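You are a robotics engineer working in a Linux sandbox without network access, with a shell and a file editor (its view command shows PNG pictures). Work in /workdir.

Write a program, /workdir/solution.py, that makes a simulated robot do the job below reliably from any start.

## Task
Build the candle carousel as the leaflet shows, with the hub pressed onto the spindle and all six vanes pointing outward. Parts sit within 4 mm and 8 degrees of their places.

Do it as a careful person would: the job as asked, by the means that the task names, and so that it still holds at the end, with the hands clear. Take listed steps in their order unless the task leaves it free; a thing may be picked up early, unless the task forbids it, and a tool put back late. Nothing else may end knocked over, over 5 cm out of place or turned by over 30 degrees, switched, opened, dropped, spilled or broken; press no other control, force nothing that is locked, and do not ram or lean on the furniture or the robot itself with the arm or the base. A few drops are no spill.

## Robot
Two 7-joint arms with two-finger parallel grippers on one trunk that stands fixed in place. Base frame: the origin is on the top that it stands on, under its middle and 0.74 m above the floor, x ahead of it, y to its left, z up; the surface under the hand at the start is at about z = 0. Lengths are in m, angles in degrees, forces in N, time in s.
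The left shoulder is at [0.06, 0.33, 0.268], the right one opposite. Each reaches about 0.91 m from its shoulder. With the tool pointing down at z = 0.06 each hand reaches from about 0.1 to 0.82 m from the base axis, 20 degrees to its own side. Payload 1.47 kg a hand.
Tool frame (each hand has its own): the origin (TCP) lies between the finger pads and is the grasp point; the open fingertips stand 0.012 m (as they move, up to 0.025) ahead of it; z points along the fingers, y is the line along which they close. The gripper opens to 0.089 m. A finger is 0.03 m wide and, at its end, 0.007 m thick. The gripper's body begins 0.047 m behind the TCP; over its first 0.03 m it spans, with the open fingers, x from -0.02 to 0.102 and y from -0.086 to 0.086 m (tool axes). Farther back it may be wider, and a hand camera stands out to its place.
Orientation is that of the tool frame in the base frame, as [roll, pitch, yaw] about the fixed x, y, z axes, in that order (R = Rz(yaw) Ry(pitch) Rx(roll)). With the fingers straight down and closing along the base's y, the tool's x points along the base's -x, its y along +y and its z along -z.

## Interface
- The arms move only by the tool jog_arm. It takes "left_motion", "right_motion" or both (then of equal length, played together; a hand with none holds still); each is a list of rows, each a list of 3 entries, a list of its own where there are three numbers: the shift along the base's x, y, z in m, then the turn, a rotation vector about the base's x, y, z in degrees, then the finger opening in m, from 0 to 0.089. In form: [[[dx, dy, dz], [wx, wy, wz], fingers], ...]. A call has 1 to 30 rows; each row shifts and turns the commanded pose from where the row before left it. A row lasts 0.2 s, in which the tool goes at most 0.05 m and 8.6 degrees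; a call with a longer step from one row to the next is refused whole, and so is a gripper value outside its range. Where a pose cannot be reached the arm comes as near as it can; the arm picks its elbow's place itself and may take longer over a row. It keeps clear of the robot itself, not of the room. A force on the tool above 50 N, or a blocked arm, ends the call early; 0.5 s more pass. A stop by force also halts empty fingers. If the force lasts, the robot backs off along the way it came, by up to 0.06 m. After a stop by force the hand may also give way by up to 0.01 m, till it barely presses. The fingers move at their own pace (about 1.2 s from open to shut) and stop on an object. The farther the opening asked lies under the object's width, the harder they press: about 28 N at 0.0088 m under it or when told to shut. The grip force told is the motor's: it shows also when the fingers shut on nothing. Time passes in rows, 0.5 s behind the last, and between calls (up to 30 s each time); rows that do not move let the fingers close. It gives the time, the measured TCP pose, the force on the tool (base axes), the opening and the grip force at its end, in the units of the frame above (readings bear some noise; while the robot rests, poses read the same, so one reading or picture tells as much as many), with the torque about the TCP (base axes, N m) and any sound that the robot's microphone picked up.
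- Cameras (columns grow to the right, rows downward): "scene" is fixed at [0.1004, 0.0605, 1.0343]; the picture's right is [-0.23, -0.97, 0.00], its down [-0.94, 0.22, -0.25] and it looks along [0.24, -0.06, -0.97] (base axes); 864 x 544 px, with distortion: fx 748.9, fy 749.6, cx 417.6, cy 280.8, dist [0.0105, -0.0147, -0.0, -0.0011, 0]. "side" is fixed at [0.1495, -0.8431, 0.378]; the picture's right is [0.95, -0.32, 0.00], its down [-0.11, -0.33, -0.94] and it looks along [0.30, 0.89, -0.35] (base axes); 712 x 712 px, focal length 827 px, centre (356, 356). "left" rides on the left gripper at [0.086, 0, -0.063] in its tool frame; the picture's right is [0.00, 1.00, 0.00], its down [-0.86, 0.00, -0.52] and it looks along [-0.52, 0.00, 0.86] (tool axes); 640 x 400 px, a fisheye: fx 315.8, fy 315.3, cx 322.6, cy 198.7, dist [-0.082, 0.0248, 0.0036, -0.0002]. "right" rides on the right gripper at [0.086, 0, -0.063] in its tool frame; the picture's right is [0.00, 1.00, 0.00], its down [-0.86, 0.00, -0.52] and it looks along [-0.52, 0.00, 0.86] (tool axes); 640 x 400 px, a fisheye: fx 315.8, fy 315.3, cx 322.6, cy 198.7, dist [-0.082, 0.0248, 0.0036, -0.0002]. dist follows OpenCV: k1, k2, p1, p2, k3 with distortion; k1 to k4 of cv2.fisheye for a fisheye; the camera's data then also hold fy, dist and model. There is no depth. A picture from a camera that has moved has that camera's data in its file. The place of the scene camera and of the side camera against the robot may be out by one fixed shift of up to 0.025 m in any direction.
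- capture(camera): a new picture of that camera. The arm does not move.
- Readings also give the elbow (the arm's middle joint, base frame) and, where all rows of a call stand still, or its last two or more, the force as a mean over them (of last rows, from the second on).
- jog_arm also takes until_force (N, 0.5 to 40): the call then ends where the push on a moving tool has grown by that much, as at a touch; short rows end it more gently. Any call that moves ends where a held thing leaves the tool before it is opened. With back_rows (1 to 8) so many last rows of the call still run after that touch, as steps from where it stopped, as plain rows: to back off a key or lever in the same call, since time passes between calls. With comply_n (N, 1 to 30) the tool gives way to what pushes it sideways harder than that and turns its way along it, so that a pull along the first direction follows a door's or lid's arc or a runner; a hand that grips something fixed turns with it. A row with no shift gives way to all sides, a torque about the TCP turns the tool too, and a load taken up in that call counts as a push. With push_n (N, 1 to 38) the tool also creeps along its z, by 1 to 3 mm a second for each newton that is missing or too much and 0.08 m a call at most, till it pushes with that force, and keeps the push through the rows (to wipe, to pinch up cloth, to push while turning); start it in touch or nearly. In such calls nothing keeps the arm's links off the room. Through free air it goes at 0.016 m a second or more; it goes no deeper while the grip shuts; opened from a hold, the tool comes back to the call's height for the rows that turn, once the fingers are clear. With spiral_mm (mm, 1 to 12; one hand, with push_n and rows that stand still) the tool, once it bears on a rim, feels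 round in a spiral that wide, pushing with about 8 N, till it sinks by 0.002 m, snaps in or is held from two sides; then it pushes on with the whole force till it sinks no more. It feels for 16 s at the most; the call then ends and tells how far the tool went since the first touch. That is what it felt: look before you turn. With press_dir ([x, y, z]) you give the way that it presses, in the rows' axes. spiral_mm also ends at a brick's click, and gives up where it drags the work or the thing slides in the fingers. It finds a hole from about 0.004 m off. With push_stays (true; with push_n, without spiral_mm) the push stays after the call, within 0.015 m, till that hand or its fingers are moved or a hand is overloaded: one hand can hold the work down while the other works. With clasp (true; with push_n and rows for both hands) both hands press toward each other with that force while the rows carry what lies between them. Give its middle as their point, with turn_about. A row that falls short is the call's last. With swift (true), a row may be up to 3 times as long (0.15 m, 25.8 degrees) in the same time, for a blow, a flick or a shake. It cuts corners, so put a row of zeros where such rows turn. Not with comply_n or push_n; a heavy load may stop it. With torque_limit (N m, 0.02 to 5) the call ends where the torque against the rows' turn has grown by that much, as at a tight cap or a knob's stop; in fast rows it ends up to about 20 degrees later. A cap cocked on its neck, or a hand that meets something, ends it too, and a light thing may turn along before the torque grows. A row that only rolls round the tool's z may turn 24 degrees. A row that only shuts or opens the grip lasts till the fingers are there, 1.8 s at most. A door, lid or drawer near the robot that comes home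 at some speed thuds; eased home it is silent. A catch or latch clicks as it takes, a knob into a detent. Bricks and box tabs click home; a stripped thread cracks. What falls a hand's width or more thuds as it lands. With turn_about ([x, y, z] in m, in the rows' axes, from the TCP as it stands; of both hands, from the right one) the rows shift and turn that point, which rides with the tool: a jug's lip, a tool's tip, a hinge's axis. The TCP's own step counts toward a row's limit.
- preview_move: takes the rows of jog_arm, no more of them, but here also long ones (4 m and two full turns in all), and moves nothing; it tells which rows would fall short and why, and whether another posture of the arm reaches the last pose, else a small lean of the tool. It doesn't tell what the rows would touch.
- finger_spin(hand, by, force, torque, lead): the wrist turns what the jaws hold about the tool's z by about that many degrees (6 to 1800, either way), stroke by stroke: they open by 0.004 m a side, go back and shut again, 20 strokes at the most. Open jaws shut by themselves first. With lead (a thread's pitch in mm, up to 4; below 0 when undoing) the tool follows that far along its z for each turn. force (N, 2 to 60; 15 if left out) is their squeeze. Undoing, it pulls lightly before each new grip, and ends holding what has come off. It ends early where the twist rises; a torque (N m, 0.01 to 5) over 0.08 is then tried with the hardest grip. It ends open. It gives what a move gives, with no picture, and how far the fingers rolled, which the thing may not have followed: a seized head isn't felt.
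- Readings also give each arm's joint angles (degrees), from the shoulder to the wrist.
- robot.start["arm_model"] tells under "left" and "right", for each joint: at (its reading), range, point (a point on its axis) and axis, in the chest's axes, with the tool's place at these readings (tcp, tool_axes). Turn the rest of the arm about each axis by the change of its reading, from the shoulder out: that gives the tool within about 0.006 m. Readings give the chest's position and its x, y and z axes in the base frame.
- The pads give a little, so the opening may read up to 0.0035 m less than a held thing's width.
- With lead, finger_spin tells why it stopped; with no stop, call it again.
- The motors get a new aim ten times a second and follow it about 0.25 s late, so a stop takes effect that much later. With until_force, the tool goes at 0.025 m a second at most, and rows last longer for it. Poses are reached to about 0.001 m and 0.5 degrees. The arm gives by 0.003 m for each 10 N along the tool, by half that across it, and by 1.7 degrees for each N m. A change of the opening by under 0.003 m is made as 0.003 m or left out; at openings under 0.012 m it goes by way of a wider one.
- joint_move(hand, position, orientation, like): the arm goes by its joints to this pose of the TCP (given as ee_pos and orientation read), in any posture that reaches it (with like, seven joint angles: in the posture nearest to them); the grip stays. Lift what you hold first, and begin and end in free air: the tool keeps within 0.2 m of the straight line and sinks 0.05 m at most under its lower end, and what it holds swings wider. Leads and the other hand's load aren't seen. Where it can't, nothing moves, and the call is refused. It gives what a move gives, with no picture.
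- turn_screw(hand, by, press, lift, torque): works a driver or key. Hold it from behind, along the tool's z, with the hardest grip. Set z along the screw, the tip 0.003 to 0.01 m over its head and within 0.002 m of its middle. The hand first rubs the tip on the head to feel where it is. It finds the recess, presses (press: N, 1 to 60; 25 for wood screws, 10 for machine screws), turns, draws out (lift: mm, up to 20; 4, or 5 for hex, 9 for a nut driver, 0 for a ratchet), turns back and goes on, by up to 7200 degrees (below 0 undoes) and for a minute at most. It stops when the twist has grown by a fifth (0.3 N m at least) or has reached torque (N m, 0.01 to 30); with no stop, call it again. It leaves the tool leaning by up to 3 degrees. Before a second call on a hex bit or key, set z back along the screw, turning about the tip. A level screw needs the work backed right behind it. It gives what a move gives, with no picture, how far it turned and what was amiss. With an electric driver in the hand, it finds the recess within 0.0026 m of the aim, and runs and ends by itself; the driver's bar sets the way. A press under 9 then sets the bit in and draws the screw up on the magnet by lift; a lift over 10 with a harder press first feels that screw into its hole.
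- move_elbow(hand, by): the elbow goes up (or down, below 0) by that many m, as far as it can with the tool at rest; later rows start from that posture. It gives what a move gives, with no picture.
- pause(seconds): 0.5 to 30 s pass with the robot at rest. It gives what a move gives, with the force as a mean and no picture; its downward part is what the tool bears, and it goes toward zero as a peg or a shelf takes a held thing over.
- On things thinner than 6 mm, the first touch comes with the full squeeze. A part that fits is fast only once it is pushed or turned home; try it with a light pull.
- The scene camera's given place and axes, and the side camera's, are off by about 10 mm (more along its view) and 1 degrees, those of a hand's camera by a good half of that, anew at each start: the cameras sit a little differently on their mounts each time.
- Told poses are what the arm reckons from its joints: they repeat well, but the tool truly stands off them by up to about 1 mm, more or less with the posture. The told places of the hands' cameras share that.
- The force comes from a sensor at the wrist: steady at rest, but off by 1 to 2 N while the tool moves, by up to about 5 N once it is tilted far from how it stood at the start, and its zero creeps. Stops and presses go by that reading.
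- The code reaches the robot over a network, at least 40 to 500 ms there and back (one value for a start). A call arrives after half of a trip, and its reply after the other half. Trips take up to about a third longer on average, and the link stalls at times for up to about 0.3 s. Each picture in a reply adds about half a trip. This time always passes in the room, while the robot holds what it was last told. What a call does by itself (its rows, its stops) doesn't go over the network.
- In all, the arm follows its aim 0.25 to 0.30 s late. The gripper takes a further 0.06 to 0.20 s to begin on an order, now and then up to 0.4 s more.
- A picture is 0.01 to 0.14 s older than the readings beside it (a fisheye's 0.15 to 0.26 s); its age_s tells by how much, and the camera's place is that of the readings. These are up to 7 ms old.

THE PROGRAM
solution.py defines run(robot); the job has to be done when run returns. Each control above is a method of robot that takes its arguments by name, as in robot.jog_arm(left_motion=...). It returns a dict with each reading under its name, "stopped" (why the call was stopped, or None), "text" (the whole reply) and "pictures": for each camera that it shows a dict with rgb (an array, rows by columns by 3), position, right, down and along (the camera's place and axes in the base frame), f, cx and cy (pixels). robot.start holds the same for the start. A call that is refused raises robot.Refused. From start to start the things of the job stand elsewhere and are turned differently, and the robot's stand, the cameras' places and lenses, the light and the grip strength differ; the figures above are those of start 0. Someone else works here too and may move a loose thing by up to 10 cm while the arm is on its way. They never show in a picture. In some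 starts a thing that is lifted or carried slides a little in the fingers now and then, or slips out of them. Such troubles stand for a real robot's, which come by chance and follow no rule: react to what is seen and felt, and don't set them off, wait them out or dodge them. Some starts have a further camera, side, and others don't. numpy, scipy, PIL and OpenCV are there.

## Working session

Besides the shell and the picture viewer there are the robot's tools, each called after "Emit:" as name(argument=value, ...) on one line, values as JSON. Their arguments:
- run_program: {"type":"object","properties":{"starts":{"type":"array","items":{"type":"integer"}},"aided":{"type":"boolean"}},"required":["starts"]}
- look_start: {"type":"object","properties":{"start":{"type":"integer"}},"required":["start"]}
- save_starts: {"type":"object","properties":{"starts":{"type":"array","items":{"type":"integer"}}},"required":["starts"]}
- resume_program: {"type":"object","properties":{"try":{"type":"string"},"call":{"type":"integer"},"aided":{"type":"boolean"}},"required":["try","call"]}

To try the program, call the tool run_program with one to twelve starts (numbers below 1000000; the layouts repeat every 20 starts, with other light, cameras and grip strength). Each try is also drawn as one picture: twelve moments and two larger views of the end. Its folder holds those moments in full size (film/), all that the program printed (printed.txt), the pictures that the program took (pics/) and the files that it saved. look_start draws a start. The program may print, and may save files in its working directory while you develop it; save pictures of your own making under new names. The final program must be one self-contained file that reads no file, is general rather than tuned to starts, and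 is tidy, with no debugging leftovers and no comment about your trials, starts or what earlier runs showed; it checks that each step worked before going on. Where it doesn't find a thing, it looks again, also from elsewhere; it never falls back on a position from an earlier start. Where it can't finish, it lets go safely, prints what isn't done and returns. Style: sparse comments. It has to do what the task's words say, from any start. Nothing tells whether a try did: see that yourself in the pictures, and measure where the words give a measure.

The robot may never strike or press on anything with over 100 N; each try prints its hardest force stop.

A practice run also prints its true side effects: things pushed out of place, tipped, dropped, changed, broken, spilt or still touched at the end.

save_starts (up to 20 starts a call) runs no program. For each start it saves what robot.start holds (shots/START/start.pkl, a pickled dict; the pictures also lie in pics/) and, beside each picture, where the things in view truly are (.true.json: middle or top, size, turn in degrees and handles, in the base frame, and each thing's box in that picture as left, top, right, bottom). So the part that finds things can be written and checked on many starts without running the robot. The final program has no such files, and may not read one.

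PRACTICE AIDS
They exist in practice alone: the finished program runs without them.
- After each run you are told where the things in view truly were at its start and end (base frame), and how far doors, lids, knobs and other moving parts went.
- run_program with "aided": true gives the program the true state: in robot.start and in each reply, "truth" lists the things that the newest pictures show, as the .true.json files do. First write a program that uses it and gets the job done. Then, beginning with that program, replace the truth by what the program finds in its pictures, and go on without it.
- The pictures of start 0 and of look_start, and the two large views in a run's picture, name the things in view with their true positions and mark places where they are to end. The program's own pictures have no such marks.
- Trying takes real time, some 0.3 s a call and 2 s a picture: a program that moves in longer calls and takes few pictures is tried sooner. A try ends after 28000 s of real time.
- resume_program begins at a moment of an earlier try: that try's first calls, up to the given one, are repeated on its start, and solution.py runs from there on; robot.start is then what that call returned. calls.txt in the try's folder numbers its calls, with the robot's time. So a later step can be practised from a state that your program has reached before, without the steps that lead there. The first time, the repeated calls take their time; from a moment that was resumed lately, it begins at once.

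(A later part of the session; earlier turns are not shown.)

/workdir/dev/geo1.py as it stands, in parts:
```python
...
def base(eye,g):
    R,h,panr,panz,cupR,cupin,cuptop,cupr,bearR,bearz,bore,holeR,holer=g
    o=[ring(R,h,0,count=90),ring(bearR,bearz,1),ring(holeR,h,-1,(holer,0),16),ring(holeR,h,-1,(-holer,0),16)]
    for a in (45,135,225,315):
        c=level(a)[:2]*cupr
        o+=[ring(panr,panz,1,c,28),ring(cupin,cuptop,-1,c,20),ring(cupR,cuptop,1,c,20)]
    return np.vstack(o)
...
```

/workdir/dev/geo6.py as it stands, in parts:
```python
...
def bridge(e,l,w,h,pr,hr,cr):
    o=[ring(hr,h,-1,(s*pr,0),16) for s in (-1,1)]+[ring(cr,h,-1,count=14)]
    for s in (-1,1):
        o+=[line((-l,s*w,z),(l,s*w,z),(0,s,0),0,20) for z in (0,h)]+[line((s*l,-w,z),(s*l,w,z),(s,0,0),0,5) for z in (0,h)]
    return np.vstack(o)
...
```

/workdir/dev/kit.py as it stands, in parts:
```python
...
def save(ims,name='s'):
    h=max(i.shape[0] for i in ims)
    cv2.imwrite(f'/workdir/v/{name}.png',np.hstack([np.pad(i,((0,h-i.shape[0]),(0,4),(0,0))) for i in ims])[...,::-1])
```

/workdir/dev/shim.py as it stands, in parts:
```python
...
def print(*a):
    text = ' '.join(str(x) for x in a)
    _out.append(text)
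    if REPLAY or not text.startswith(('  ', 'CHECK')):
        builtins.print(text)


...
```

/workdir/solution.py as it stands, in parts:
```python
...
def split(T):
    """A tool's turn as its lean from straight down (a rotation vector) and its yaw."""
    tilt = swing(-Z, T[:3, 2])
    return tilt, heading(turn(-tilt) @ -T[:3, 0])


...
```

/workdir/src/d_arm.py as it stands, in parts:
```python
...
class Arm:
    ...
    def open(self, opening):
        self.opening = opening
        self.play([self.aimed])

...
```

Emit:
run_program(starts=[180,181,182,183,184,185,186,187,188,189,190,191], aided=false)

```text
start 180: the program ran to its end; ended at 645 s after 420 calls; force stops 0; side effects: none; picture: runs/037_start180/film.png
truly, at the start (base frame, m): carousel base middle [0.386, -0.025, 0.02], turned -96.0 degrees; pillar middle [0.44, 0.385, 0.094], turned -90.0 degrees; pillar middle [0.44, 0.335, 0.094], turned -90.0 degrees; beeswax taper middle [0.44, 0.28, 0.044], turned -90.0 degrees; beeswax taper middle [0.44, 0.238, 0.044], turned -90.0 degrees; beeswax taper middle [0.44, 0.196, 0.044], turned -90.0 degrees; beeswax taper middle [0.44, 0.154, 0.044], turned -90.0 degrees; tree spindle middle [0.295, 0.35, 0.114], turned -90.0 degrees; top bridge middle [0.236, 0.236, 0.006], turned -31.0 degrees; vane middle [0.273, -0.206, 0.026], turned -90.0 degrees; vane middle [0.335, -0.206, 0.026], turned -90.0 degrees; vane middle [0.397, -0.206, 0.026], turned -90.0 degrees; vane middle [0.273, -0.348, 0.026], turned -90.0 degrees; vane middle [0.335, -0.348, 0.026], turned -90.0 degrees; vane middle [0.397, -0.348, 0.026], turned -90.0 degrees; vane hub middle [0.177, 0.053, 0.021], turned -120.0 degrees
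truly, at the end (base frame, m): carousel base middle [0.386, -0.025, 0.02], turned -96.0 degrees; pillar middle [0.393, 0.037, 0.096], turned -142.0 degrees; pillar middle [0.379, -0.086, 0.096], turned -141.0 degrees; beeswax taper middle [0.334, 0.039, 0.062], turned -172.0 degrees; beeswax taper middle [0.437, -0.089, 0.062], turned -36.0 degrees; beeswax taper middle [0.322, -0.076, 0.062], turned 144.0 degrees; beeswax taper middle [0.45, 0.027, 0.062], turned -36.0 degrees; tree spindle middle [0.386, -0.025, 0.116], turned -141.0 degrees; top bridge middle [0.386, -0.024, 0.172], turned -96.0 degrees; vane middle [0.369, -0.087, 0.225], turned -106.0 degrees; vane middle [0.45, -0.009, 0.224], turned 14.0 degrees; vane middle [0.324, -0.039, 0.225], turned -166.0 degrees; vane middle [0.405, 0.038, 0.224], turned 74.0 degrees; vane middle [0.432, -0.071, 0.224], turned -46.0 degrees; vane middle [0.342, 0.022, 0.225], turned 134.0 degrees; vane hub middle [0.387, -0.024, 0.223], turned -166.0 degrees
The carousel is built.

start 181: the program ran to its end; ended at 800 s after 412 calls; force stops 0; side effects: none; picture: runs/037_start181/film.png
truly, at the start (base frame, m): carousel base middle [0.326, -0.022, 0.02], turned -88.0 degrees; pillar middle [0.44, 0.385, 0.094], turned -90.0 degrees; pillar middle [0.44, 0.335, 0.094], turned -90.0 degrees; beeswax taper middle [0.44, 0.28, 0.044], turned -90.0 degrees; beeswax taper middle [0.44, 0.238, 0.044], turned -90.0 degrees; beeswax taper middle [0.44, 0.196, 0.044], turned -90.0 degrees; beeswax taper middle [0.44, 0.154, 0.044], turned -90.0 degrees; tree spindle middle [0.295, 0.35, 0.114], turned -90.0 degrees; top bridge middle [0.282, 0.244, 0.006], turned -13.0 degrees; vane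 middle [0.273, -0.206, 0.026], turned -90.0 degrees; vane middle [0.335, -0.206, 0.026], turned -90.0 degrees; vane middle [0.397, -0.206, 0.026], turned -90.0 degrees; vane middle [0.273, -0.348, 0.026], turned -90.0 degrees; vane middle [0.335, -0.348, 0.026], turned -90.0 degrees; vane middle [0.397, -0.348, 0.026], turned -90.0 degrees; vane hub middle [0.249, 0.136, 0.021], turned -106.0 degrees
truly, at the end (base frame, m): carousel base middle [0.326, -0.022, 0.02], turned -88.0 degrees; pillar middle [0.325, 0.04, 0.096], turned -148.0 degrees; pillar middle [0.329, -0.084, 0.096], turned -148.0 degrees; beeswax taper middle [0.27, -0.082, 0.062], turned 167.0 degrees; beeswax taper middle [0.387, -0.078, 0.062], turned -58.0 degrees; beeswax taper middle [0.266, 0.034, 0.062], turned 152.0 degrees; beeswax taper middle [0.383, 0.038, 0.062], turned -28.0 degrees; tree spindle middle [0.327, -0.021, 0.116], turned -149.0 degrees; top bridge middle [0.327, -0.021, 0.172], turned -88.0 degrees; vane middle [0.34, 0.043, 0.224], turned 78.0 degrees; vane middle [0.265, -0.041, 0.225], turned -162.0 degrees; vane middle [0.375, -0.064, 0.225], turned -42.0 degrees; vane middle [0.388, 0.0, 0.224], turned 18.0 degrees; vane middle [0.314, -0.084, 0.225], turned -102.0 degrees; vane middle [0.279, 0.023, 0.224], turned 138.0 degrees; vane hub middle [0.327, -0.021, 0.223], turned -102.0 degrees
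The carousel is built.

start 182: the program ran to its end; ended at 812 s after 477 calls; force stops 0; side effects: none; picture: runs/037_start182/film.png
truly, at the start (base frame, m): carousel base middle [0.377, -0.01, 0.02], turned -96.0 degrees; pillar middle [0.44, 0.385, 0.094], turned -90.0 degrees; pillar middle [0.44, 0.335, 0.094], turned -90.0 degrees; beeswax taper middle [0.44, 0.28, 0.044], turned -90.0 degrees; beeswax taper middle [0.44, 0.238, 0.044], turned -90.0 degrees; beeswax taper middle [0.44, 0.196, 0.044], turned -90.0 degrees; beeswax taper middle [0.44, 0.154, 0.044], turned -90.0 degrees; tree spindle middle [0.295, 0.35, 0.114], turned -90.0 degrees; top bridge middle [0.273, 0.232, 0.006], turned 9.0 degrees; vane middle [0.273, -0.206, 0.026], turned -90.0 degrees; vane middle [0.335, -0.206, 0.026], turned -90.0 degrees; vane middle [0.397, -0.206, 0.026], turned -90.0 degrees; vane middle [0.273, -0.348, 0.026], turned -90.0 degrees; vane middle [0.335, -0.348, 0.026], turned -90.0 degrees; vane middle [0.397, -0.348, 0.026], turned -90.0 degrees; vane hub middle [0.204, 0.145, 0.021], turned -101.0 degrees
truly, at the end (base frame, m): carousel base middle [0.377, -0.01, 0.02], turned -96.0 degrees; pillar middle [0.384, 0.052, 0.096], turned -141.0 degrees; pillar middle [0.371, -0.071, 0.096], turned -141.0 degrees; beeswax taper middle [0.441, 0.042, 0.062], turned -21.0 degrees; beeswax taper middle [0.326, 0.054, 0.062], turned 174.0 degrees; beeswax taper middle [0.313, -0.061, 0.062], turned 144.0 degrees; beeswax taper middle [0.429, -0.074, 0.062], turned -36.0 degrees; tree spindle middle [0.378, -0.01, 0.116], turned -144.0 degrees; top bridge middle [0.377, -0.01, 0.172], turned -96.0 degrees; vane middle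 [0.363, -0.074, 0.225], turned -104.0 degrees; vane middle [0.44, 0.008, 0.225], turned 16.0 degrees; vane middle [0.316, -0.029, 0.225], turned -164.0 degrees; vane middle [0.393, 0.052, 0.225], turned 76.0 degrees; vane middle [0.425, -0.055, 0.224], turned -44.0 degrees; vane middle [0.331, 0.034, 0.225], turned 136.0 degrees; vane hub middle [0.378, -0.011, 0.223], turned -104.0 degrees
Setback: stopped in row 6 (left hand): the held thing left the tool; the commanded pose is now the measured one
The carousel is built.

start 183: the program ran to its end; ended at 789 s after 525 calls; force stops 0; side effects: none; picture: runs/037_start183/film.png
truly, at the start (base frame, m): carousel base middle [0.319, -0.007, 0.02], turned -87.0 degrees; pillar middle [0.44, 0.385, 0.094], turned -90.0 degrees; pillar middle [0.44, 0.335, 0.094], turned -90.0 degrees; beeswax taper middle [0.44, 0.28, 0.044], turned -90.0 degrees; beeswax taper middle [0.44, 0.238, 0.044], turned -90.0 degrees; beeswax taper middle [0.44, 0.196, 0.044], turned -90.0 degrees; beeswax taper middle [0.44, 0.154, 0.044], turned -90.0 degrees; tree spindle middle [0.295, 0.35, 0.114], turned -90.0 degrees; top bridge middle [0.189, 0.216, 0.006], turned 26.0 degrees; vane middle [0.273, -0.206, 0.026], turned -90.0 degrees; vane middle [0.335, -0.206, 0.026], turned -90.0 degrees; vane middle [0.397, -0.206, 0.026], turned -90.0 degrees; vane middle [0.273, -0.348, 0.026], turned -90.0 degrees; vane middle [0.335, -0.348, 0.026], turned -90.0 degrees; vane middle [0.397, -0.348, 0.026], turned -90.0 degrees; vane hub middle [0.156, 0.032, 0.021], turned -74.0 degrees
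truly, at the end (base frame, m): carousel base middle [0.319, -0.007, 0.02], turned -87.0 degrees; pillar middle [0.315, 0.054, 0.096], turned -147.0 degrees; pillar middle [0.323, -0.069, 0.096], turned -146.0 degrees; beeswax taper middle [0.264, -0.068, 0.062], turned 169.0 degrees; beeswax taper middle [0.258, 0.047, 0.062], turned -162.0 degrees; beeswax taper middle [0.374, 0.054, 0.062], turned -11.0 degrees; beeswax taper middle [0.38, -0.062, 0.062], turned -101.0 degrees; tree spindle middle [0.319, -0.008, 0.116], turned -146.0 degrees; top bridge middle [0.319, -0.008, 0.172], turned 93.0 degrees; vane middle [0.33, 0.055, 0.225], turned 81.0 degrees; vane middle [0.259, -0.032, 0.225], turned -159.0 degrees; vane middle [0.37, -0.049, 0.224], turned -39.0 degrees; vane middle [0.38, 0.014, 0.225], turned 21.0 degrees; vane middle [0.31, -0.073, 0.224], turned -99.0 degrees; vane middle [0.269, 0.032, 0.225], turned 141.0 degrees; vane hub middle [0.32, -0.009, 0.223], turned -99.0 degrees
Setback: the bridge is not where it was
Setback: no hand could bring the bridge to its place as it lay
The carousel is built.

start 184: the program ran to its end; ended at 710 s after 419 calls; force stops 0; side effects: none; picture: runs/037_start184/film.png
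truly, at the start (base frame, m): carousel base middle [0.38, -0.021, 0.02], turned -99.0 degrees; pillar middle [0.44, 0.385, 0.094], turned -90.0 degrees; pillar middle [0.44, 0.335, 0.094], turned -90.0 degrees; beeswax taper middle [0.44, 0.28, 0.044], turned -90.0 degrees; beeswax taper middle [0.44, 0.238, 0.044], turned -90.0 degrees; beeswax taper middle [0.44, 0.196, 0.044], turned -90.0 degrees; beeswax taper middle [0.44, 0.154, 0.044], turned -90.0 degrees; tree spindle middle [0.295, 0.35, 0.114], turned -90.0 degrees; top bridge middle [0.296, 0.223, 0.006], turned -2.0 degrees; vane middle [0.273, -0.206, 0.026], turned -90.0 degrees; vane middle [0.335, -0.206, 0.026], turned -90.0 degrees; vane middle [0.397, -0.206, 0.026], turned -90.0 degrees; vane middle [0.273, -0.348, 0.026], turned -90.0 degrees; vane middle [0.335, -0.348, 0.026], turned -90.0 degrees; vane middle [0.397, -0.348, 0.026], turned -90.0 degrees; vane hub middle [0.17, 0.127, 0.021], turned -59.0 degrees
truly, at the end (base frame, m): carousel base middle [0.38, -0.021, 0.02], turned -99.0 degrees; pillar middle [0.39, 0.04, 0.096], turned -144.0 degrees; pillar middle [0.371, -0.082, 0.096], turned -144.0 degrees; beeswax taper middle [0.332, 0.045, 0.062], turned -174.0 degrees; beeswax taper middle [0.429, -0.088, 0.062], turned -39.0 degrees; beeswax taper middle [0.314, -0.069, 0.062], turned 141.0 degrees; beeswax taper middle [0.447, 0.027, 0.062], turned -39.0 degrees; tree spindle middle [0.381, -0.021, 0.116], turned -144.0 degrees; top bridge middle [0.381, -0.021, 0.172], turned -99.0 degrees; vane middle [0.362, -0.083, 0.225], turned -107.0 degrees; vane middle [0.445, -0.007, 0.224], turned 13.0 degrees; vane middle [0.318, -0.035, 0.225], turned -167.0 degrees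; vane middle [0.4, 0.041, 0.225], turned 73.0 degrees; vane middle [0.426, -0.068, 0.225], turned -47.0 degrees; vane middle [0.338, 0.027, 0.225], turned 133.0 degrees; vane hub middle [0.381, -0.021, 0.223], turned -107.0 degrees
The carousel is built.

start 185: the program ran to its end; ended at 688 s after 414 calls; force stops 0; side effects: none; picture: runs/037_start185/film.png
truly, at the start (base frame, m): carousel base middle [0.334, 0.005, 0.02], turned -90.0 degrees; pillar middle [0.44, 0.385, 0.094], turned -90.0 degrees; pillar middle [0.44, 0.335, 0.094], turned -90.0 degrees; beeswax taper middle [0.44, 0.28, 0.044], turned -90.0 degrees; beeswax taper middle [0.44, 0.238, 0.044], turned -90.0 degrees; beeswax taper middle [0.44, 0.196, 0.044], turned -90.0 degrees; beeswax taper middle [0.44, 0.154, 0.044], turned -90.0 degrees; tree spindle middle [0.295, 0.35, 0.114], turned -90.0 degrees; top bridge middle [0.318, 0.227, 0.006], turned -9.0 degrees; vane middle [0.273, -0.206, 0.026], turned -90.0 degrees; vane middle [0.335, -0.206, 0.026], turned -90.0 degrees; vane middle [0.397, -0.206, 0.026], turned -90.0 degrees; vane middle [0.273, -0.348, 0.026], turned -90.0 degrees; vane middle [0.335, -0.348, 0.026], turned -90.0 degrees; vane middle [0.397, -0.348, 0.026], turned -90.0 degrees; vane hub middle [0.274, 0.161, 0.021], turned -90.0 degrees
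truly, at the end (base frame, m): carousel base middle [0.334, 0.005, 0.02], turned -90.0 degrees; pillar middle [0.334, -0.057, 0.096], turned -150.0 degrees; pillar middle [0.334, 0.067, 0.096], turned -135.0 degrees; beeswax taper middle [0.277, -0.053, 0.062], turned -165.0 degrees; beeswax taper middle [0.276, 0.063, 0.062], turned -165.0 degrees; beeswax taper middle [0.393, -0.053, 0.062], turned -44.0 degrees; beeswax taper middle [0.392, 0.063, 0.062], turned -29.0 degrees; tree spindle middle [0.335, 0.005, 0.116], turned -151.0 degrees; top bridge middle [0.335, 0.005, 0.172], turned -90.0 degrees; vane middle [0.323, -0.059, 0.225], turned -101.0 degrees; vane middle [0.274, -0.016, 0.225], turned -161.0 degrees; vane middle [0.397, 0.026, 0.224], turned 19.0 degrees; vane middle [0.348, 0.069, 0.225], turned 79.0 degrees; vane middle [0.286, 0.047, 0.225], turned 139.0 degrees; vane middle [0.384, -0.037, 0.224], turned -41.0 degrees; vane hub middle [0.335, 0.005, 0.223], turned -101.0 degrees
The carousel is built.

start 186: the program ran to its end; ended at 746 s after 425 calls; force stops 0; side effects: none; picture: runs/037_start186/film.png
truly, at the start (base frame, m): carousel base middle [0.317, -0.017, 0.02], turned -99.0 degrees; pillar middle [0.44, 0.385, 0.094], turned -90.0 degrees; pillar middle [0.44, 0.335, 0.094], turned -90.0 degrees; beeswax taper middle [0.44, 0.28, 0.044], turned -90.0 degrees; beeswax taper middle [0.44, 0.238, 0.044], turned -90.0 degrees; beeswax taper middle [0.44, 0.196, 0.044], turned -90.0 degrees; beeswax taper middle [0.44, 0.154, 0.044], turned -90.0 degrees; tree spindle middle [0.295, 0.35, 0.114], turned -90.0 degrees; top bridge middle [0.235, 0.201, 0.006], turned -31.0 degrees; vane middle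 [0.273, -0.206, 0.026], turned -90.0 degrees; vane middle [0.335, -0.206, 0.026], turned -90.0 degrees; vane middle [0.397, -0.206, 0.026], turned -90.0 degrees; vane middle [0.273, -0.348, 0.026], turned -90.0 degrees; vane middle [0.335, -0.348, 0.026], turned -90.0 degrees; vane middle [0.397, -0.348, 0.026], turned -90.0 degrees; vane hub middle [0.131, 0.059, 0.021], turned -91.0 degrees
truly, at the end (base frame, m): carousel base middle [0.317, -0.017, 0.02], turned -99.0 degrees; pillar middle [0.327, 0.044, 0.096], turned -144.0 degrees; pillar middle [0.307, -0.078, 0.096], turned -144.0 degrees; beeswax taper middle [0.25, -0.065, 0.062], turned 156.0 degrees; beeswax taper middle [0.269, 0.05, 0.062], turned 170.0 degrees; beeswax taper middle [0.365, -0.084, 0.062], turned -40.0 degrees; beeswax taper middle [0.384, 0.031, 0.062], turned -40.0 degrees; tree spindle middle [0.317, -0.017, 0.116], turned -143.0 degrees; top bridge middle [0.317, -0.017, 0.172], turned -99.0 degrees; vane middle [0.329, 0.047, 0.225], turned 81.0 degrees; vane middle [0.257, -0.039, 0.225], turned -159.0 degrees; vane middle [0.368, -0.058, 0.224], turned -39.0 degrees; vane middle [0.378, 0.006, 0.224], turned 21.0 degrees; vane middle [0.307, -0.081, 0.225], turned -99.0 degrees; vane middle [0.268, 0.024, 0.225], turned 141.0 degrees; vane hub middle [0.318, -0.017, 0.223], turned -99.0 degrees
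The carousel is built.

start 187: the program ran to its end; ended at 636 s after 415 calls; force stops 0; side effects: none; picture: runs/037_start187/film.png
truly, at the start (base frame, m): carousel base middle [0.375, -0.009, 0.02], turned -97.0 degrees; pillar middle [0.44, 0.385, 0.094], turned -90.0 degrees; pillar middle [0.44, 0.335, 0.094], turned -90.0 degrees; beeswax taper middle [0.44, 0.28, 0.044], turned -90.0 degrees; beeswax taper middle [0.44, 0.238, 0.044], turned -90.0 degrees; beeswax taper middle [0.44, 0.196, 0.044], turned -90.0 degrees; beeswax taper middle [0.44, 0.154, 0.044], turned -90.0 degrees; tree spindle middle [0.295, 0.35, 0.114], turned -90.0 degrees; top bridge middle [0.321, 0.258, 0.006], turned 1.0 degrees; vane middle [0.273, -0.206, 0.026], turned -90.0 degrees; vane middle [0.335, -0.206, 0.026], turned -90.0 degrees; vane middle [0.397, -0.206, 0.026], turned -90.0 degrees; vane middle [0.273, -0.348, 0.026], turned -90.0 degrees; vane middle [0.335, -0.348, 0.026], turned -90.0 degrees; vane middle [0.397, -0.348, 0.026], turned -90.0 degrees; vane hub middle [0.168, 0.132, 0.021], turned -97.0 degrees
truly, at the end (base frame, m): carousel base middle [0.375, -0.009, 0.02], turned -97.0 degrees; pillar middle [0.384, 0.052, 0.096], turned -142.0 degrees; pillar middle [0.368, -0.071, 0.096], turned -142.0 degrees; beeswax taper middle [0.44, 0.041, 0.062], turned -22.0 degrees; beeswax taper middle [0.325, 0.056, 0.062], turned 173.0 degrees; beeswax taper middle [0.31, -0.06, 0.062], turned 144.0 degrees; beeswax taper middle [0.426, -0.074, 0.062], turned -37.0 degrees; tree spindle middle [0.376, -0.009, 0.116], turned -139.0 degrees; top bridge middle [0.376, -0.009, 0.172], turned -97.0 degrees; vane middle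 [0.361, -0.072, 0.225], turned -104.0 degrees; vane middle [0.439, 0.009, 0.224], turned 16.0 degrees; vane middle [0.314, -0.027, 0.225], turned -164.0 degrees; vane middle [0.392, 0.054, 0.225], turned 76.0 degrees; vane middle [0.423, -0.054, 0.224], turned -44.0 degrees; vane middle [0.33, 0.036, 0.225], turned 136.0 degrees; vane hub middle [0.377, -0.009, 0.223], turned -104.0 degrees
The carousel is built.

start 188: the program ran to its end; ended at 851 s after 429 calls; force stops 0; side effects: none; picture: runs/037_start188/film.png
truly, at the start (base frame, m): carousel base middle [0.351, -0.008, 0.02], turned -82.0 degrees; pillar middle [0.44, 0.385, 0.094], turned -90.0 degrees; pillar middle [0.44, 0.335, 0.094], turned -90.0 degrees; beeswax taper middle [0.44, 0.28, 0.044], turned -90.0 degrees; beeswax taper middle [0.44, 0.238, 0.044], turned -90.0 degrees; beeswax taper middle [0.44, 0.196, 0.044], turned -90.0 degrees; beeswax taper middle [0.44, 0.154, 0.044], turned -90.0 degrees; tree spindle middle [0.295, 0.35, 0.114], turned -90.0 degrees; top bridge middle [0.324, 0.256, 0.006], turned 17.0 degrees; vane middle [0.273, -0.206, 0.026], turned -90.0 degrees; vane middle [0.335, -0.206, 0.026], turned -90.0 degrees; vane middle [0.397, -0.206, 0.026], turned -90.0 degrees; vane middle [0.273, -0.348, 0.026], turned -90.0 degrees; vane middle [0.335, -0.348, 0.026], turned -90.0 degrees; vane middle [0.397, -0.348, 0.026], turned -90.0 degrees; vane hub middle [0.258, 0.153, 0.021], turned -86.0 degrees
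truly, at the end (base frame, m): carousel base middle [0.351, -0.008, 0.02], turned -82.0 degrees; pillar middle [0.342, 0.053, 0.096], turned -142.0 degrees; pillar middle [0.36, -0.069, 0.096], turned -142.0 degrees; beeswax taper middle [0.302, -0.074, 0.062], turned -160.0 degrees; beeswax taper middle [0.417, -0.058, 0.062], turned -82.0 degrees; beeswax taper middle [0.285, 0.04, 0.062], turned 158.0 degrees; beeswax taper middle [0.4, 0.057, 0.062], turned -22.0 degrees; tree spindle middle [0.351, -0.008, 0.116], turned -143.0 degrees; top bridge middle [0.351, -0.008, 0.172], turned -82.0 degrees; vane middle [0.367, 0.056, 0.224], turned 77.0 degrees; vane middle [0.29, -0.027, 0.225], turned -163.0 degrees; vane middle [0.414, 0.011, 0.224], turned 17.0 degrees; vane middle [0.338, -0.071, 0.225], turned -103.0 degrees; vane middle [0.4, -0.052, 0.224], turned -43.0 degrees; vane middle [0.305, 0.037, 0.225], turned 137.0 degrees; vane hub middle [0.352, -0.008, 0.223], turned -103.0 degrees
The carousel is built.

start 189: the program ran to its end; ended at 776 s after 417 calls; force stops 0; side effects: none; picture: runs/037_start189/film.png
truly, at the start (base frame, m): carousel base middle [0.308, -0.015, 0.02], turned -95.0 degrees; pillar middle [0.44, 0.385, 0.094], turned -90.0 degrees; pillar middle [0.44, 0.335, 0.094], turned -90.0 degrees; beeswax taper middle [0.44, 0.28, 0.044], turned -90.0 degrees; beeswax taper middle [0.44, 0.238, 0.044], turned -90.0 degrees; beeswax taper middle [0.44, 0.196, 0.044], turned -90.0 degrees; beeswax taper middle [0.44, 0.154, 0.044], turned -90.0 degrees; tree spindle middle [0.295, 0.35, 0.114], turned -90.0 degrees; top bridge middle [0.313, 0.229, 0.006], turned -11.0 degrees; vane middle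 [0.273, -0.206, 0.026], turned -90.0 degrees; vane middle [0.335, -0.206, 0.026], turned -90.0 degrees; vane middle [0.397, -0.206, 0.026], turned -90.0 degrees; vane middle [0.273, -0.348, 0.026], turned -90.0 degrees; vane middle [0.335, -0.348, 0.026], turned -90.0 degrees; vane middle [0.397, -0.348, 0.026], turned -90.0 degrees; vane hub middle [0.215, 0.143, 0.021], turned -87.0 degrees
truly, at the end (base frame, m): carousel base middle [0.308, -0.015, 0.02], turned -95.0 degrees; pillar middle [0.302, -0.077, 0.096], turned -155.0 degrees; pillar middle [0.313, 0.047, 0.096], turned -140.0 degrees; beeswax taper middle [0.254, 0.047, 0.062], turned -170.0 degrees; beeswax taper middle [0.245, -0.068, 0.062], turned 145.0 degrees; beeswax taper middle [0.37, 0.038, 0.062], turned 161.0 degrees; beeswax taper middle [0.361, -0.077, 0.062], turned 161.0 degrees; tree spindle middle [0.308, -0.014, 0.116], turned -155.0 degrees; top bridge middle [0.308, -0.015, 0.172], turned -95.0 degrees; vane middle [0.317, 0.05, 0.225], turned 82.0 degrees; vane middle [0.248, -0.038, 0.225], turned -158.0 degrees; vane middle [0.359, -0.054, 0.225], turned -38.0 degrees; vane middle [0.368, 0.01, 0.224], turned 22.0 degrees; vane middle [0.299, -0.078, 0.225], turned -98.0 degrees; vane middle [0.257, 0.026, 0.225], turned 142.0 degrees; vane hub middle [0.308, -0.014, 0.223], turned -98.0 degrees
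The carousel is built.

start 190: the program ran to its end; ended at 880 s after 425 calls; force stops 0; side effects: none; picture: runs/037_start190/film.png
truly, at the start (base frame, m): carousel base middle [0.308, -0.025, 0.02], turned -94.0 degrees; pillar middle [0.44, 0.385, 0.094], turned -90.0 degrees; pillar middle [0.44, 0.335, 0.094], turned -90.0 degrees; beeswax taper middle [0.44, 0.28, 0.044], turned -90.0 degrees; beeswax taper middle [0.44, 0.238, 0.044], turned -90.0 degrees; beeswax taper middle [0.44, 0.196, 0.044], turned -90.0 degrees; beeswax taper middle [0.44, 0.154, 0.044], turned -90.0 degrees; tree spindle middle [0.295, 0.35, 0.114], turned -90.0 degrees; top bridge middle [0.255, 0.249, 0.006], turned -2.0 degrees; vane middle [0.273, -0.206, 0.026], turned -90.0 degrees; vane middle [0.335, -0.206, 0.026], turned -90.0 degrees; vane middle [0.397, -0.206, 0.026], turned -90.0 degrees; vane middle [0.273, -0.348, 0.026], turned -90.0 degrees; vane middle [0.335, -0.348, 0.026], turned -90.0 degrees; vane middle [0.397, -0.348, 0.026], turned -90.0 degrees; vane hub middle [0.18, 0.148, 0.021], turned -69.0 degrees
truly, at the end (base frame, m): carousel base middle [0.308, -0.025, 0.02], turned -94.0 degrees; pillar middle [0.304, -0.087, 0.096], turned -151.0 degrees; pillar middle [0.313, 0.037, 0.096], turned -139.0 degrees; beeswax taper middle [0.246, -0.08, 0.062], turned 162.0 degrees; beeswax taper middle [0.254, 0.036, 0.062], turned -169.0 degrees; beeswax taper middle [0.37, 0.029, 0.062], turned -123.0 degrees; beeswax taper middle [0.362, -0.087, 0.062], turned -170.0 degrees; tree spindle middle [0.308, -0.026, 0.116], turned -154.0 degrees; top bridge middle [0.309, -0.025, 0.172], turned -94.0 degrees; vane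 middle [0.318, 0.038, 0.225], turned 81.0 degrees; vane middle [0.247, -0.049, 0.225], turned -159.0 degrees; vane middle [0.359, -0.066, 0.225], turned -39.0 degrees; vane middle [0.368, -0.002, 0.225], turned 21.0 degrees; vane middle [0.298, -0.09, 0.225], turned -99.0 degrees; vane middle [0.257, 0.015, 0.225], turned 141.0 degrees; vane hub middle [0.308, -0.026, 0.223], turned -99.0 degrees
The carousel is built.

start 191: the program ran to its end; ended at 700 s after 422 calls; force stops 0; side effects: none; picture: runs/037_start191/film.png
truly, at the start (base frame, m): carousel base middle [0.298, -0.017, 0.02], turned -89.0 degrees; pillar middle [0.44, 0.385, 0.094], turned -90.0 degrees; pillar middle [0.44, 0.335, 0.094], turned -90.0 degrees; beeswax taper middle [0.44, 0.28, 0.044], turned -90.0 degrees; beeswax taper middle [0.44, 0.238, 0.044], turned -90.0 degrees; beeswax taper middle [0.44, 0.196, 0.044], turned -90.0 degrees; beeswax taper middle [0.44, 0.154, 0.044], turned -90.0 degrees; tree spindle middle [0.295, 0.35, 0.114], turned -90.0 degrees; top bridge middle [0.282, 0.245, 0.006], turned 2.0 degrees; vane middle [0.273, -0.206, 0.026], turned -90.0 degrees; vane middle [0.335, -0.206, 0.026], turned -90.0 degrees; vane middle [0.397, -0.206, 0.026], turned -90.0 degrees; vane middle [0.273, -0.348, 0.026], turned -90.0 degrees; vane middle [0.335, -0.348, 0.026], turned -90.0 degrees; vane middle [0.397, -0.348, 0.026], turned -90.0 degrees; vane hub middle [0.14, 0.038, 0.021], turned -95.0 degrees
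truly, at the end (base frame, m): carousel base middle [0.298, -0.017, 0.02], turned -89.0 degrees; pillar middle [0.297, 0.045, 0.096], turned -150.0 degrees; pillar middle [0.3, -0.079, 0.096], turned -146.0 degrees; beeswax taper middle [0.241, -0.077, 0.062], turned 166.0 degrees; beeswax taper middle [0.239, 0.04, 0.062], turned -164.0 degrees; beeswax taper middle [0.358, -0.074, 0.062], turned -104.0 degrees; beeswax taper middle [0.355, 0.042, 0.062], turned -29.0 degrees; tree spindle middle [0.299, -0.017, 0.116], turned -148.0 degrees; top bridge middle [0.299, -0.017, 0.172], turned -89.0 degrees; vane middle [0.24, -0.041, 0.225], turned -158.0 degrees; vane middle [0.359, 0.008, 0.225], turned 22.0 degrees; vane middle [0.351, -0.056, 0.225], turned -38.0 degrees; vane middle [0.308, 0.048, 0.224], turned 82.0 degrees; vane middle [0.248, 0.023, 0.225], turned 142.0 degrees; vane middle [0.291, -0.081, 0.225], turned -98.0 degrees; vane hub middle [0.299, -0.016, 0.223], turned -98.0 degrees
The carousel is built.
```

View /workdir/runs/037_start182/film.png

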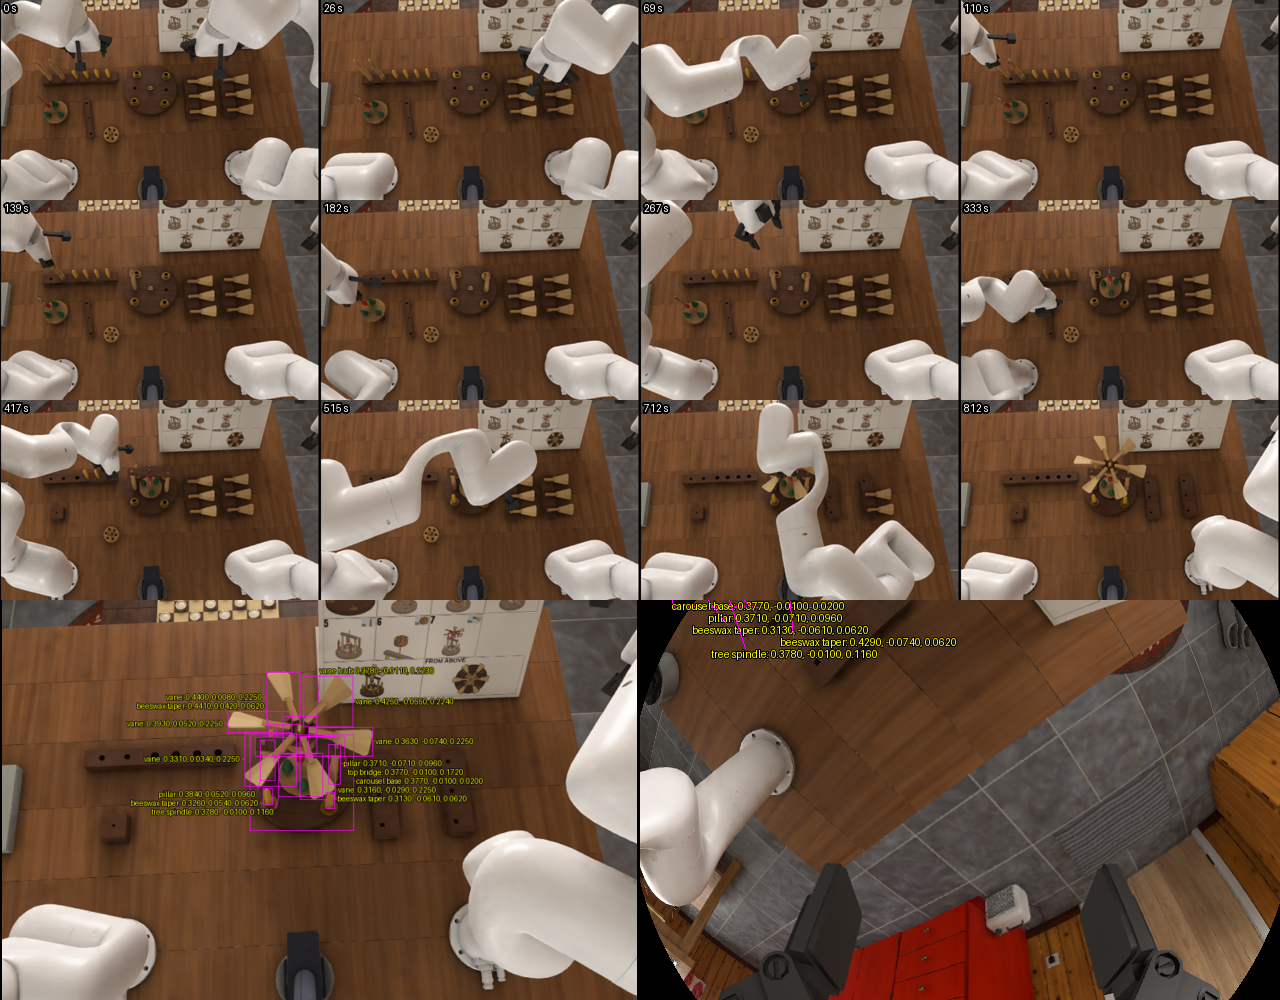

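View /workdir/runs/037_start183/film.png

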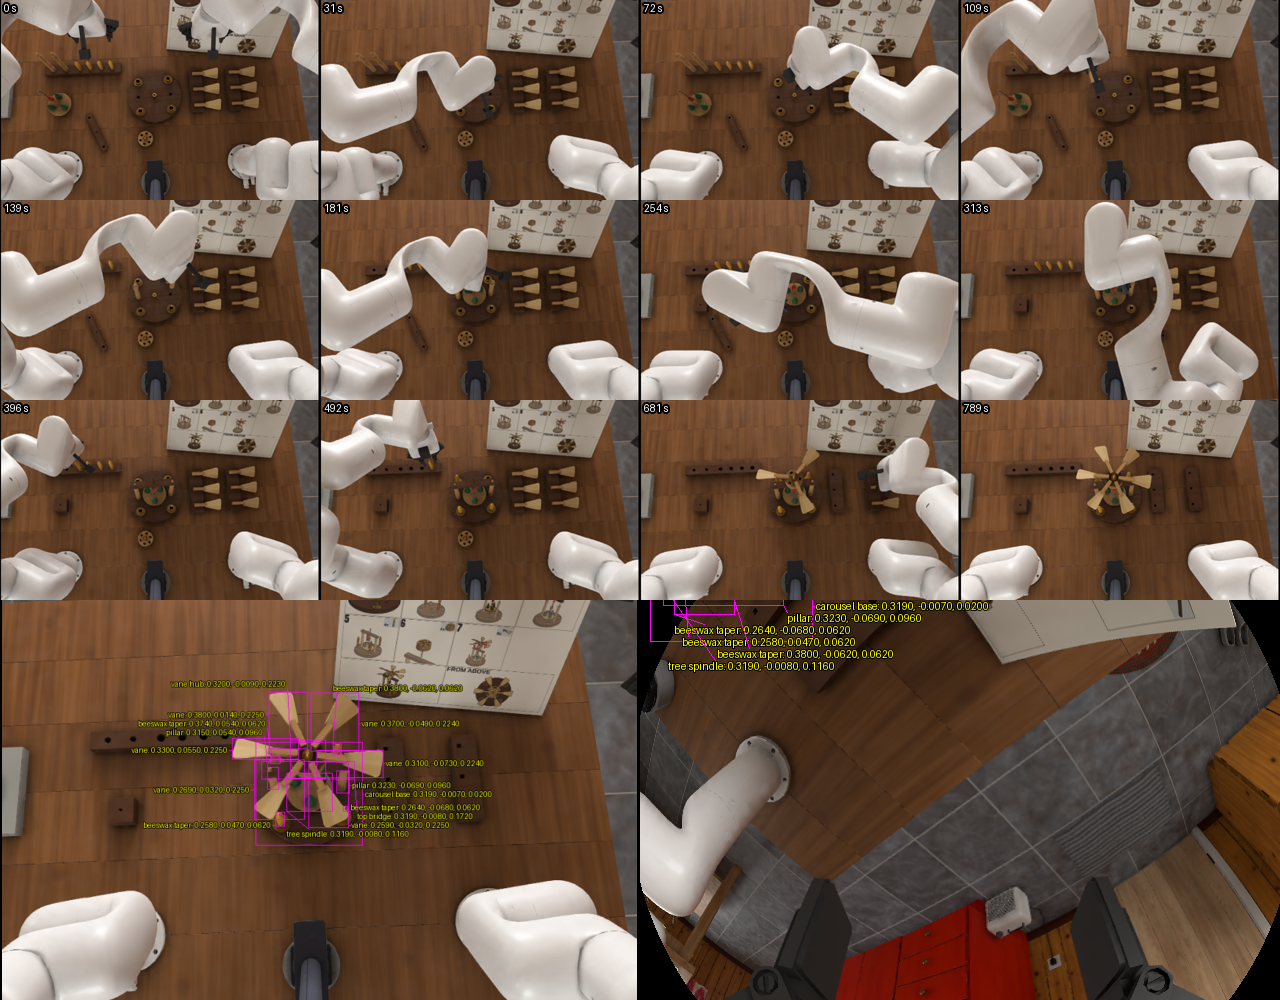

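```bash
cd /workdir; ls runs/037_start182; for s in 182 183; do echo == $s; cat runs/037_start$s/printed.txt; done; head -5 runs/037_start182/calls.txt; grep -n -iE 'thud|left the tool' runs/037_start*/calls.txt | cut -c1-220; cmp solution.py runs/037_start191/solution.py && echo same
```

```text
calls.txt
film
film.png
pics
printed.txt
solution.py
== 182
Setback: stopped in row 6 (left hand): the held thing left the tool; the commanded pose is now the measured one
The carousel is built.
== 183
Setback: the bridge is not where it was
Setback: no hand could bring the bridge to its place as it lay
The carousel is built.
1 2.1 s jog_arm
2 2.4 s preview_move
3 6.8 s jog_arm
4 7.0 s preview_move
5 13.8 s jog_arm
same
```

```bash
cd /workdir/runs; grep -n -E 'capture|pause' 037_start182/calls.txt | awk '$2>170 && $2<275' | cut -d: -f2 | tr '\n' ';'; echo; ls 037_start182/pics | grep png | sed -n 20,42p | tr '\n' ' '; echo; grep -E 'capture|pause' 037_start183/calls.txt | awk '$2>185 && $2<320' | tr '\n' ';'; echo; ls 037_start183/pics | grep png | sed -n 24,52p | tr '\n' ' '
```

```text
92 172.5 s capture;95 177.9 s capture;100 186.2 s pause;104 193.5 s capture;107 196.8 s capture;110 200.7 s capture;113 204.0 s capture;118 212.7 s capture;121 216.1 s capture;124 220.0 s capture;127 223.4 s capture;130 227.1 s capture;133 233.4 s capture;138 241.8 s capture;141 248.3 s capture;144 270.1 s capture;147 274.8 s capture;
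066_left.png 073_left.png 075_left.png 083_left.png 088_left.png 092_left.png 098_left.png 100_left.png 107_left.png 113_left.png 116_left.png 127_left.png 130_left.png 133_left.png 137_left.png 142_right.png 146_right.png 149_right.png 152_right.png 155_right.png 159_right.png 165_left.png 168_left.png 
119 191.6 s capture;122 195.2 s capture;125 200.0 s capture;129 206.4 s capture;132 209.2 s capture;135 212.6 s capture;138 215.4 s capture;144 224.9 s capture;147 227.7 s capture;150 231.2 s capture;153 234.0 s capture;156 240.4 s capture;159 246.2 s capture;164 253.8 s capture;167 259.6 s capture;174 270.5 s capture;177 274.2 s capture;188 296.2 s capture;191 299.0 s capture;194 302.4 s capture;197 305.2 s capture;202 312.9 s capture;205 315.8 s capture;208 319.2 s capture;
091_left.png 095_left.png 101_left.png 103_left.png 110_left.png 116_left.png 119_left.png 125_left.png 127_left.png 134_left.png 142_right.png 145_right.png 148_right.png 153_right.png 156_right.png 159_right.png 163_right.png 169_left.png 173_left.png 176_left.png 179_left.png 183_left.png 186_left.png 192_right.png 195_right.png 203_left.png 206_left.png 218_left.png 222_left.png 
```

```bash
cd /workdir/runs; python3 - <<'EOF'
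from PIL import Image, ImageDraw
rows=[('037_start182',['083_left','088_left','092_left','098_left','100_left','107_left','113_left','127_left']),
      ('037_start183',['134_left','142_right','153_right','156_right','159_right','192_right','195_right','203_left'])]
W,H=400,250
im=Image.new('RGB',(4*W,4*H))
for r,(run,names) in enumerate(rows):
    for i,n in enumerate(names):
        p=Image.open(f'{run}/pics/{n}.png').convert('RGB').resize((W,H)).point(lambda v:min(255,int(v*1.3)))
        ImageDraw.Draw(p).text((4,4),run[-3:]+' '+n,fill=(255,255,0))
        im.paste(p,((i%4)*W,(2*r+i//4)*H))
im.save('/workdir/v/last.png')
EOF
```

```text
(no output)
```

View /workdir/v/last.png

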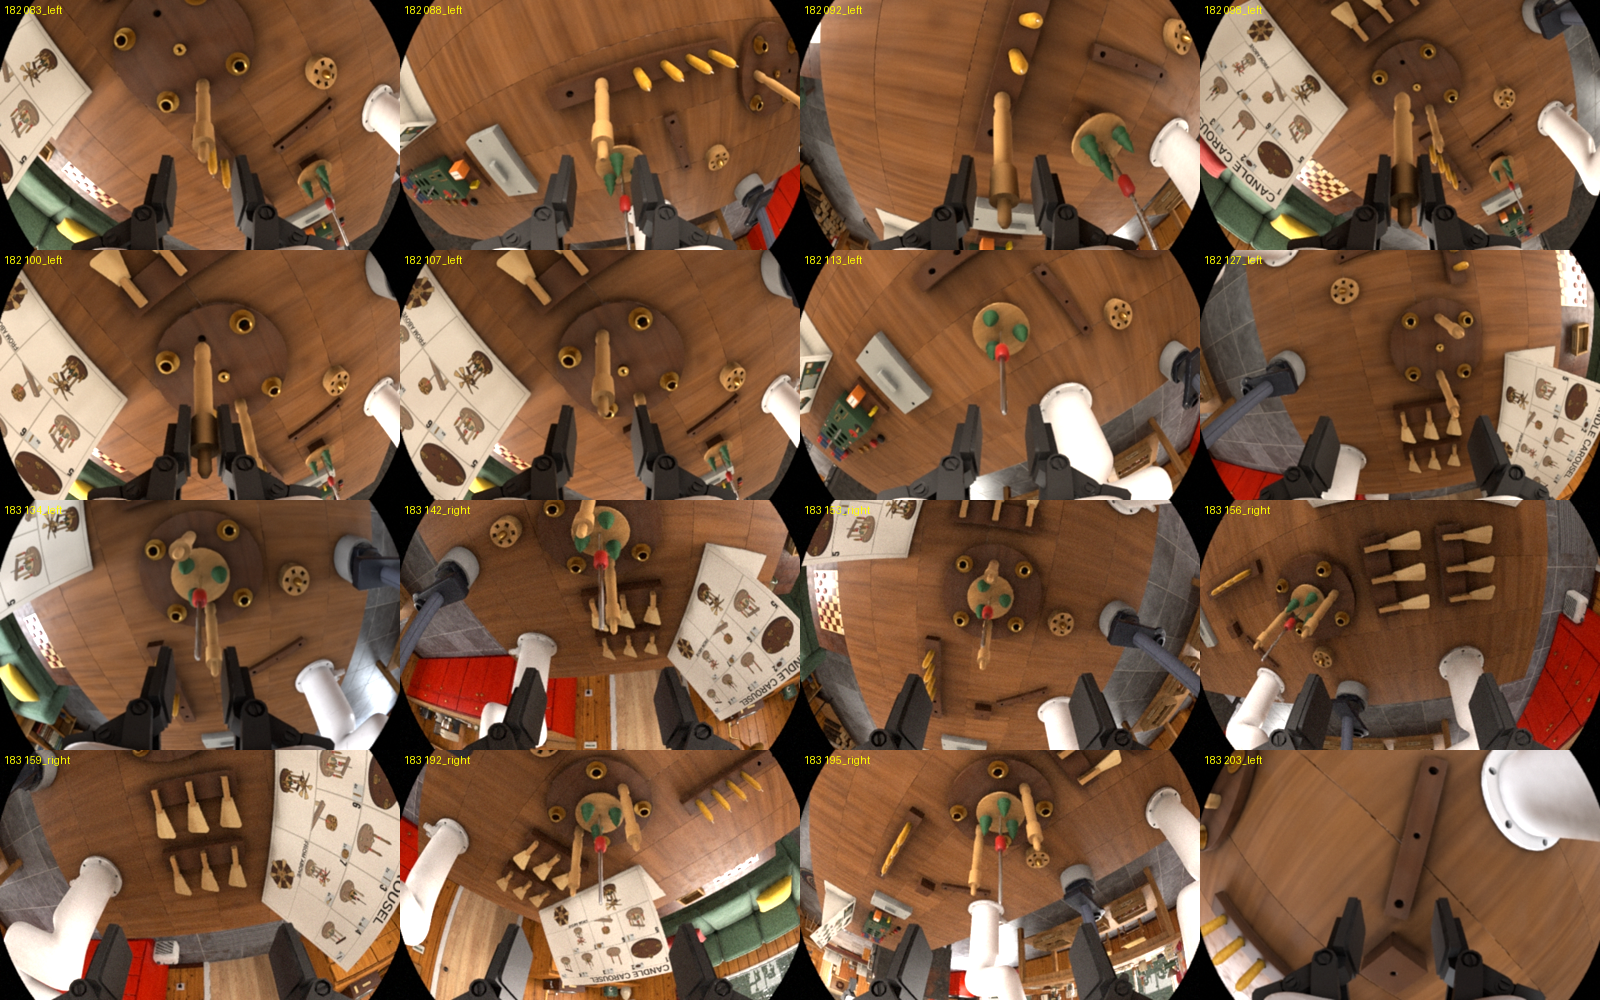

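```bash
cd /workdir; python3 - <<'EOF'
import numpy as np
# base(x,y,yaw) | pillars | tapers | spindle | bridge(x,y,yaw) | vanes(x,y,yaw) | hub(x,y,yaw), mm, from the run's reply
D={180:"386 -25 -96|393 37 379 -86|334 39 437 -89 322 -76 450 27|386 -25|386 -24 -96|369 -87 -106 450 -9 14 324 -39 -166 405 38 74 432 -71 -46 342 22 134|387 -24 -166",
181:"326 -22 -88|325 40 329 -84|270 -82 387 -78 266 34 383 38|327 -21|327 -21 -88|340 43 78 265 -41 -162 375 -64 -42 388 0 18 314 -84 -102 279 23 138|327 -21 -102",
182:"377 -10 -96|384 52 371 -71|441 42 326 54 313 -61 429 -74|378 -10|377 -10 -96|363 -74 -104 440 8 16 316 -29 -164 393 52 76 425 -55 -44 331 34 136|378 -11 -104",
183:"319 -7 -87|315 54 323 -69|264 -68 258 47 374 54 380 -62|319 -8|319 -8 93|330 55 81 259 -32 -159 370 -49 -39 380 14 21 310 -73 -99 269 32 141|320 -9 -99",
184:"380 -21 -99|390 40 371 -82|332 45 429 -88 314 -69 447 27|381 -21|381 -21 -99|362 -83 -107 445 -7 13 318 -35 -167 400 41 73 426 -68 -47 338 27 133|381 -21 -107",
185:"334 5 -90|334 -57 334 67|277 -53 276 63 393 -53 392 63|335 5|335 5 -90|323 -59 -101 274 -16 -161 397 26 19 348 69 79 286 47 139 384 -37 -41|335 5 -101",
186:"317 -17 -99|327 44 307 -78|250 -65 269 50 365 -84 384 31|317 -17|317 -17 -99|329 47 81 257 -39 -159 368 -58 -39 378 6 21 307 -81 -99 268 24 141|318 -17 -99",
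187:"375 -9 -97|384 52 368 -71|440 41 325 56 310 -60 426 -74|376 -9|376 -9 -97|361 -72 -104 439 9 16 314 -27 -164 392 54 76 423 -54 -44 330 36 136|377 -9 -104",
188:"351 -8 -82|342 53 360 -69|302 -74 417 -58 285 40 400 57|351 -8|351 -8 -82|367 56 77 290 -27 -163 414 11 17 338 -71 -103 400 -52 -43 305 37 137|352 -8 -103",
189:"308 -15 -95|302 -77 313 47|254 47 245 -68 370 38 361 -77|308 -14|308 -15 -95|317 50 82 248 -38 -158 359 -54 -38 368 10 22 299 -78 -98 257 26 142|308 -14 -98",
190:"308 -25 -94|304 -87 313 37|246 -80 254 36 370 29 362 -87|308 -26|309 -25 -94|318 38 81 247 -49 -159 359 -66 -39 368 -2 21 298 -90 -99 257 15 141|308 -26 -99",
191:"298 -17 -89|297 45 300 -79|241 -77 239 40 358 -74 355 42|299 -17|299 -17 -89|240 -41 -158 359 8 22 351 -56 -38 308 48 82 248 23 142 291 -81 -98|299 -16 -98"}
u=lambda a:np.array([np.cos(np.radians(a)),np.sin(np.radians(a))]); w=lambda a,p:abs((a+p/2)%p-p/2)
for s,t in D.items():
    b,p,c,sp,br,v,h=[np.array(x.split(),float) for x in t.split('|')]; v=v.reshape(-1,3)
    worst=lambda got,want:max(min(np.linalg.norm(g-q) for g in got) for q in want)
    mm=[worst(p.reshape(-1,2),[b[:2]+62*u(b[2]+a) for a in(0,180)]),worst(c.reshape(-1,2),[b[:2]+82*u(b[2]+a) for a in range(45,360,90)]),
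        *(np.linalg.norm(x[:2]-b[:2]) for x in(sp,br,h)),worst(v[:,:2],[b[:2]+65*u(h[2]+a) for a in range(0,360,60)])]
    deg=max(w(br[2]-b[2],180),*(w(x[2]-np.degrees(np.arctan2(*(x[:2]-h[:2])[::-1])),360) for x in v))
    print(s,'worst mm',round(max(mm),1),'worst deg',round(deg,1))
EOF
cmp solution.py runs/037_start180/solution.py && echo 'solution.py is the tested build'
```

```text
180 worst mm 2.0 worst deg 0.6
181 worst mm 2.2 worst deg 1.0
182 worst mm 2.0 worst deg 1.0
183 worst mm 2.4 worst deg 0.3
184 worst mm 2.4 worst deg 1.1
185 worst mm 1.6 worst deg 0.5
186 worst mm 1.8 worst deg 1.2
187 worst mm 2.0 worst deg 0.6
188 worst mm 1.7 worst deg 0.8
189 worst mm 1.5 worst deg 0.2
190 worst mm 1.2 worst deg 0.9
191 worst mm 2.3 worst deg 1.0
solution.py is the tested build
```

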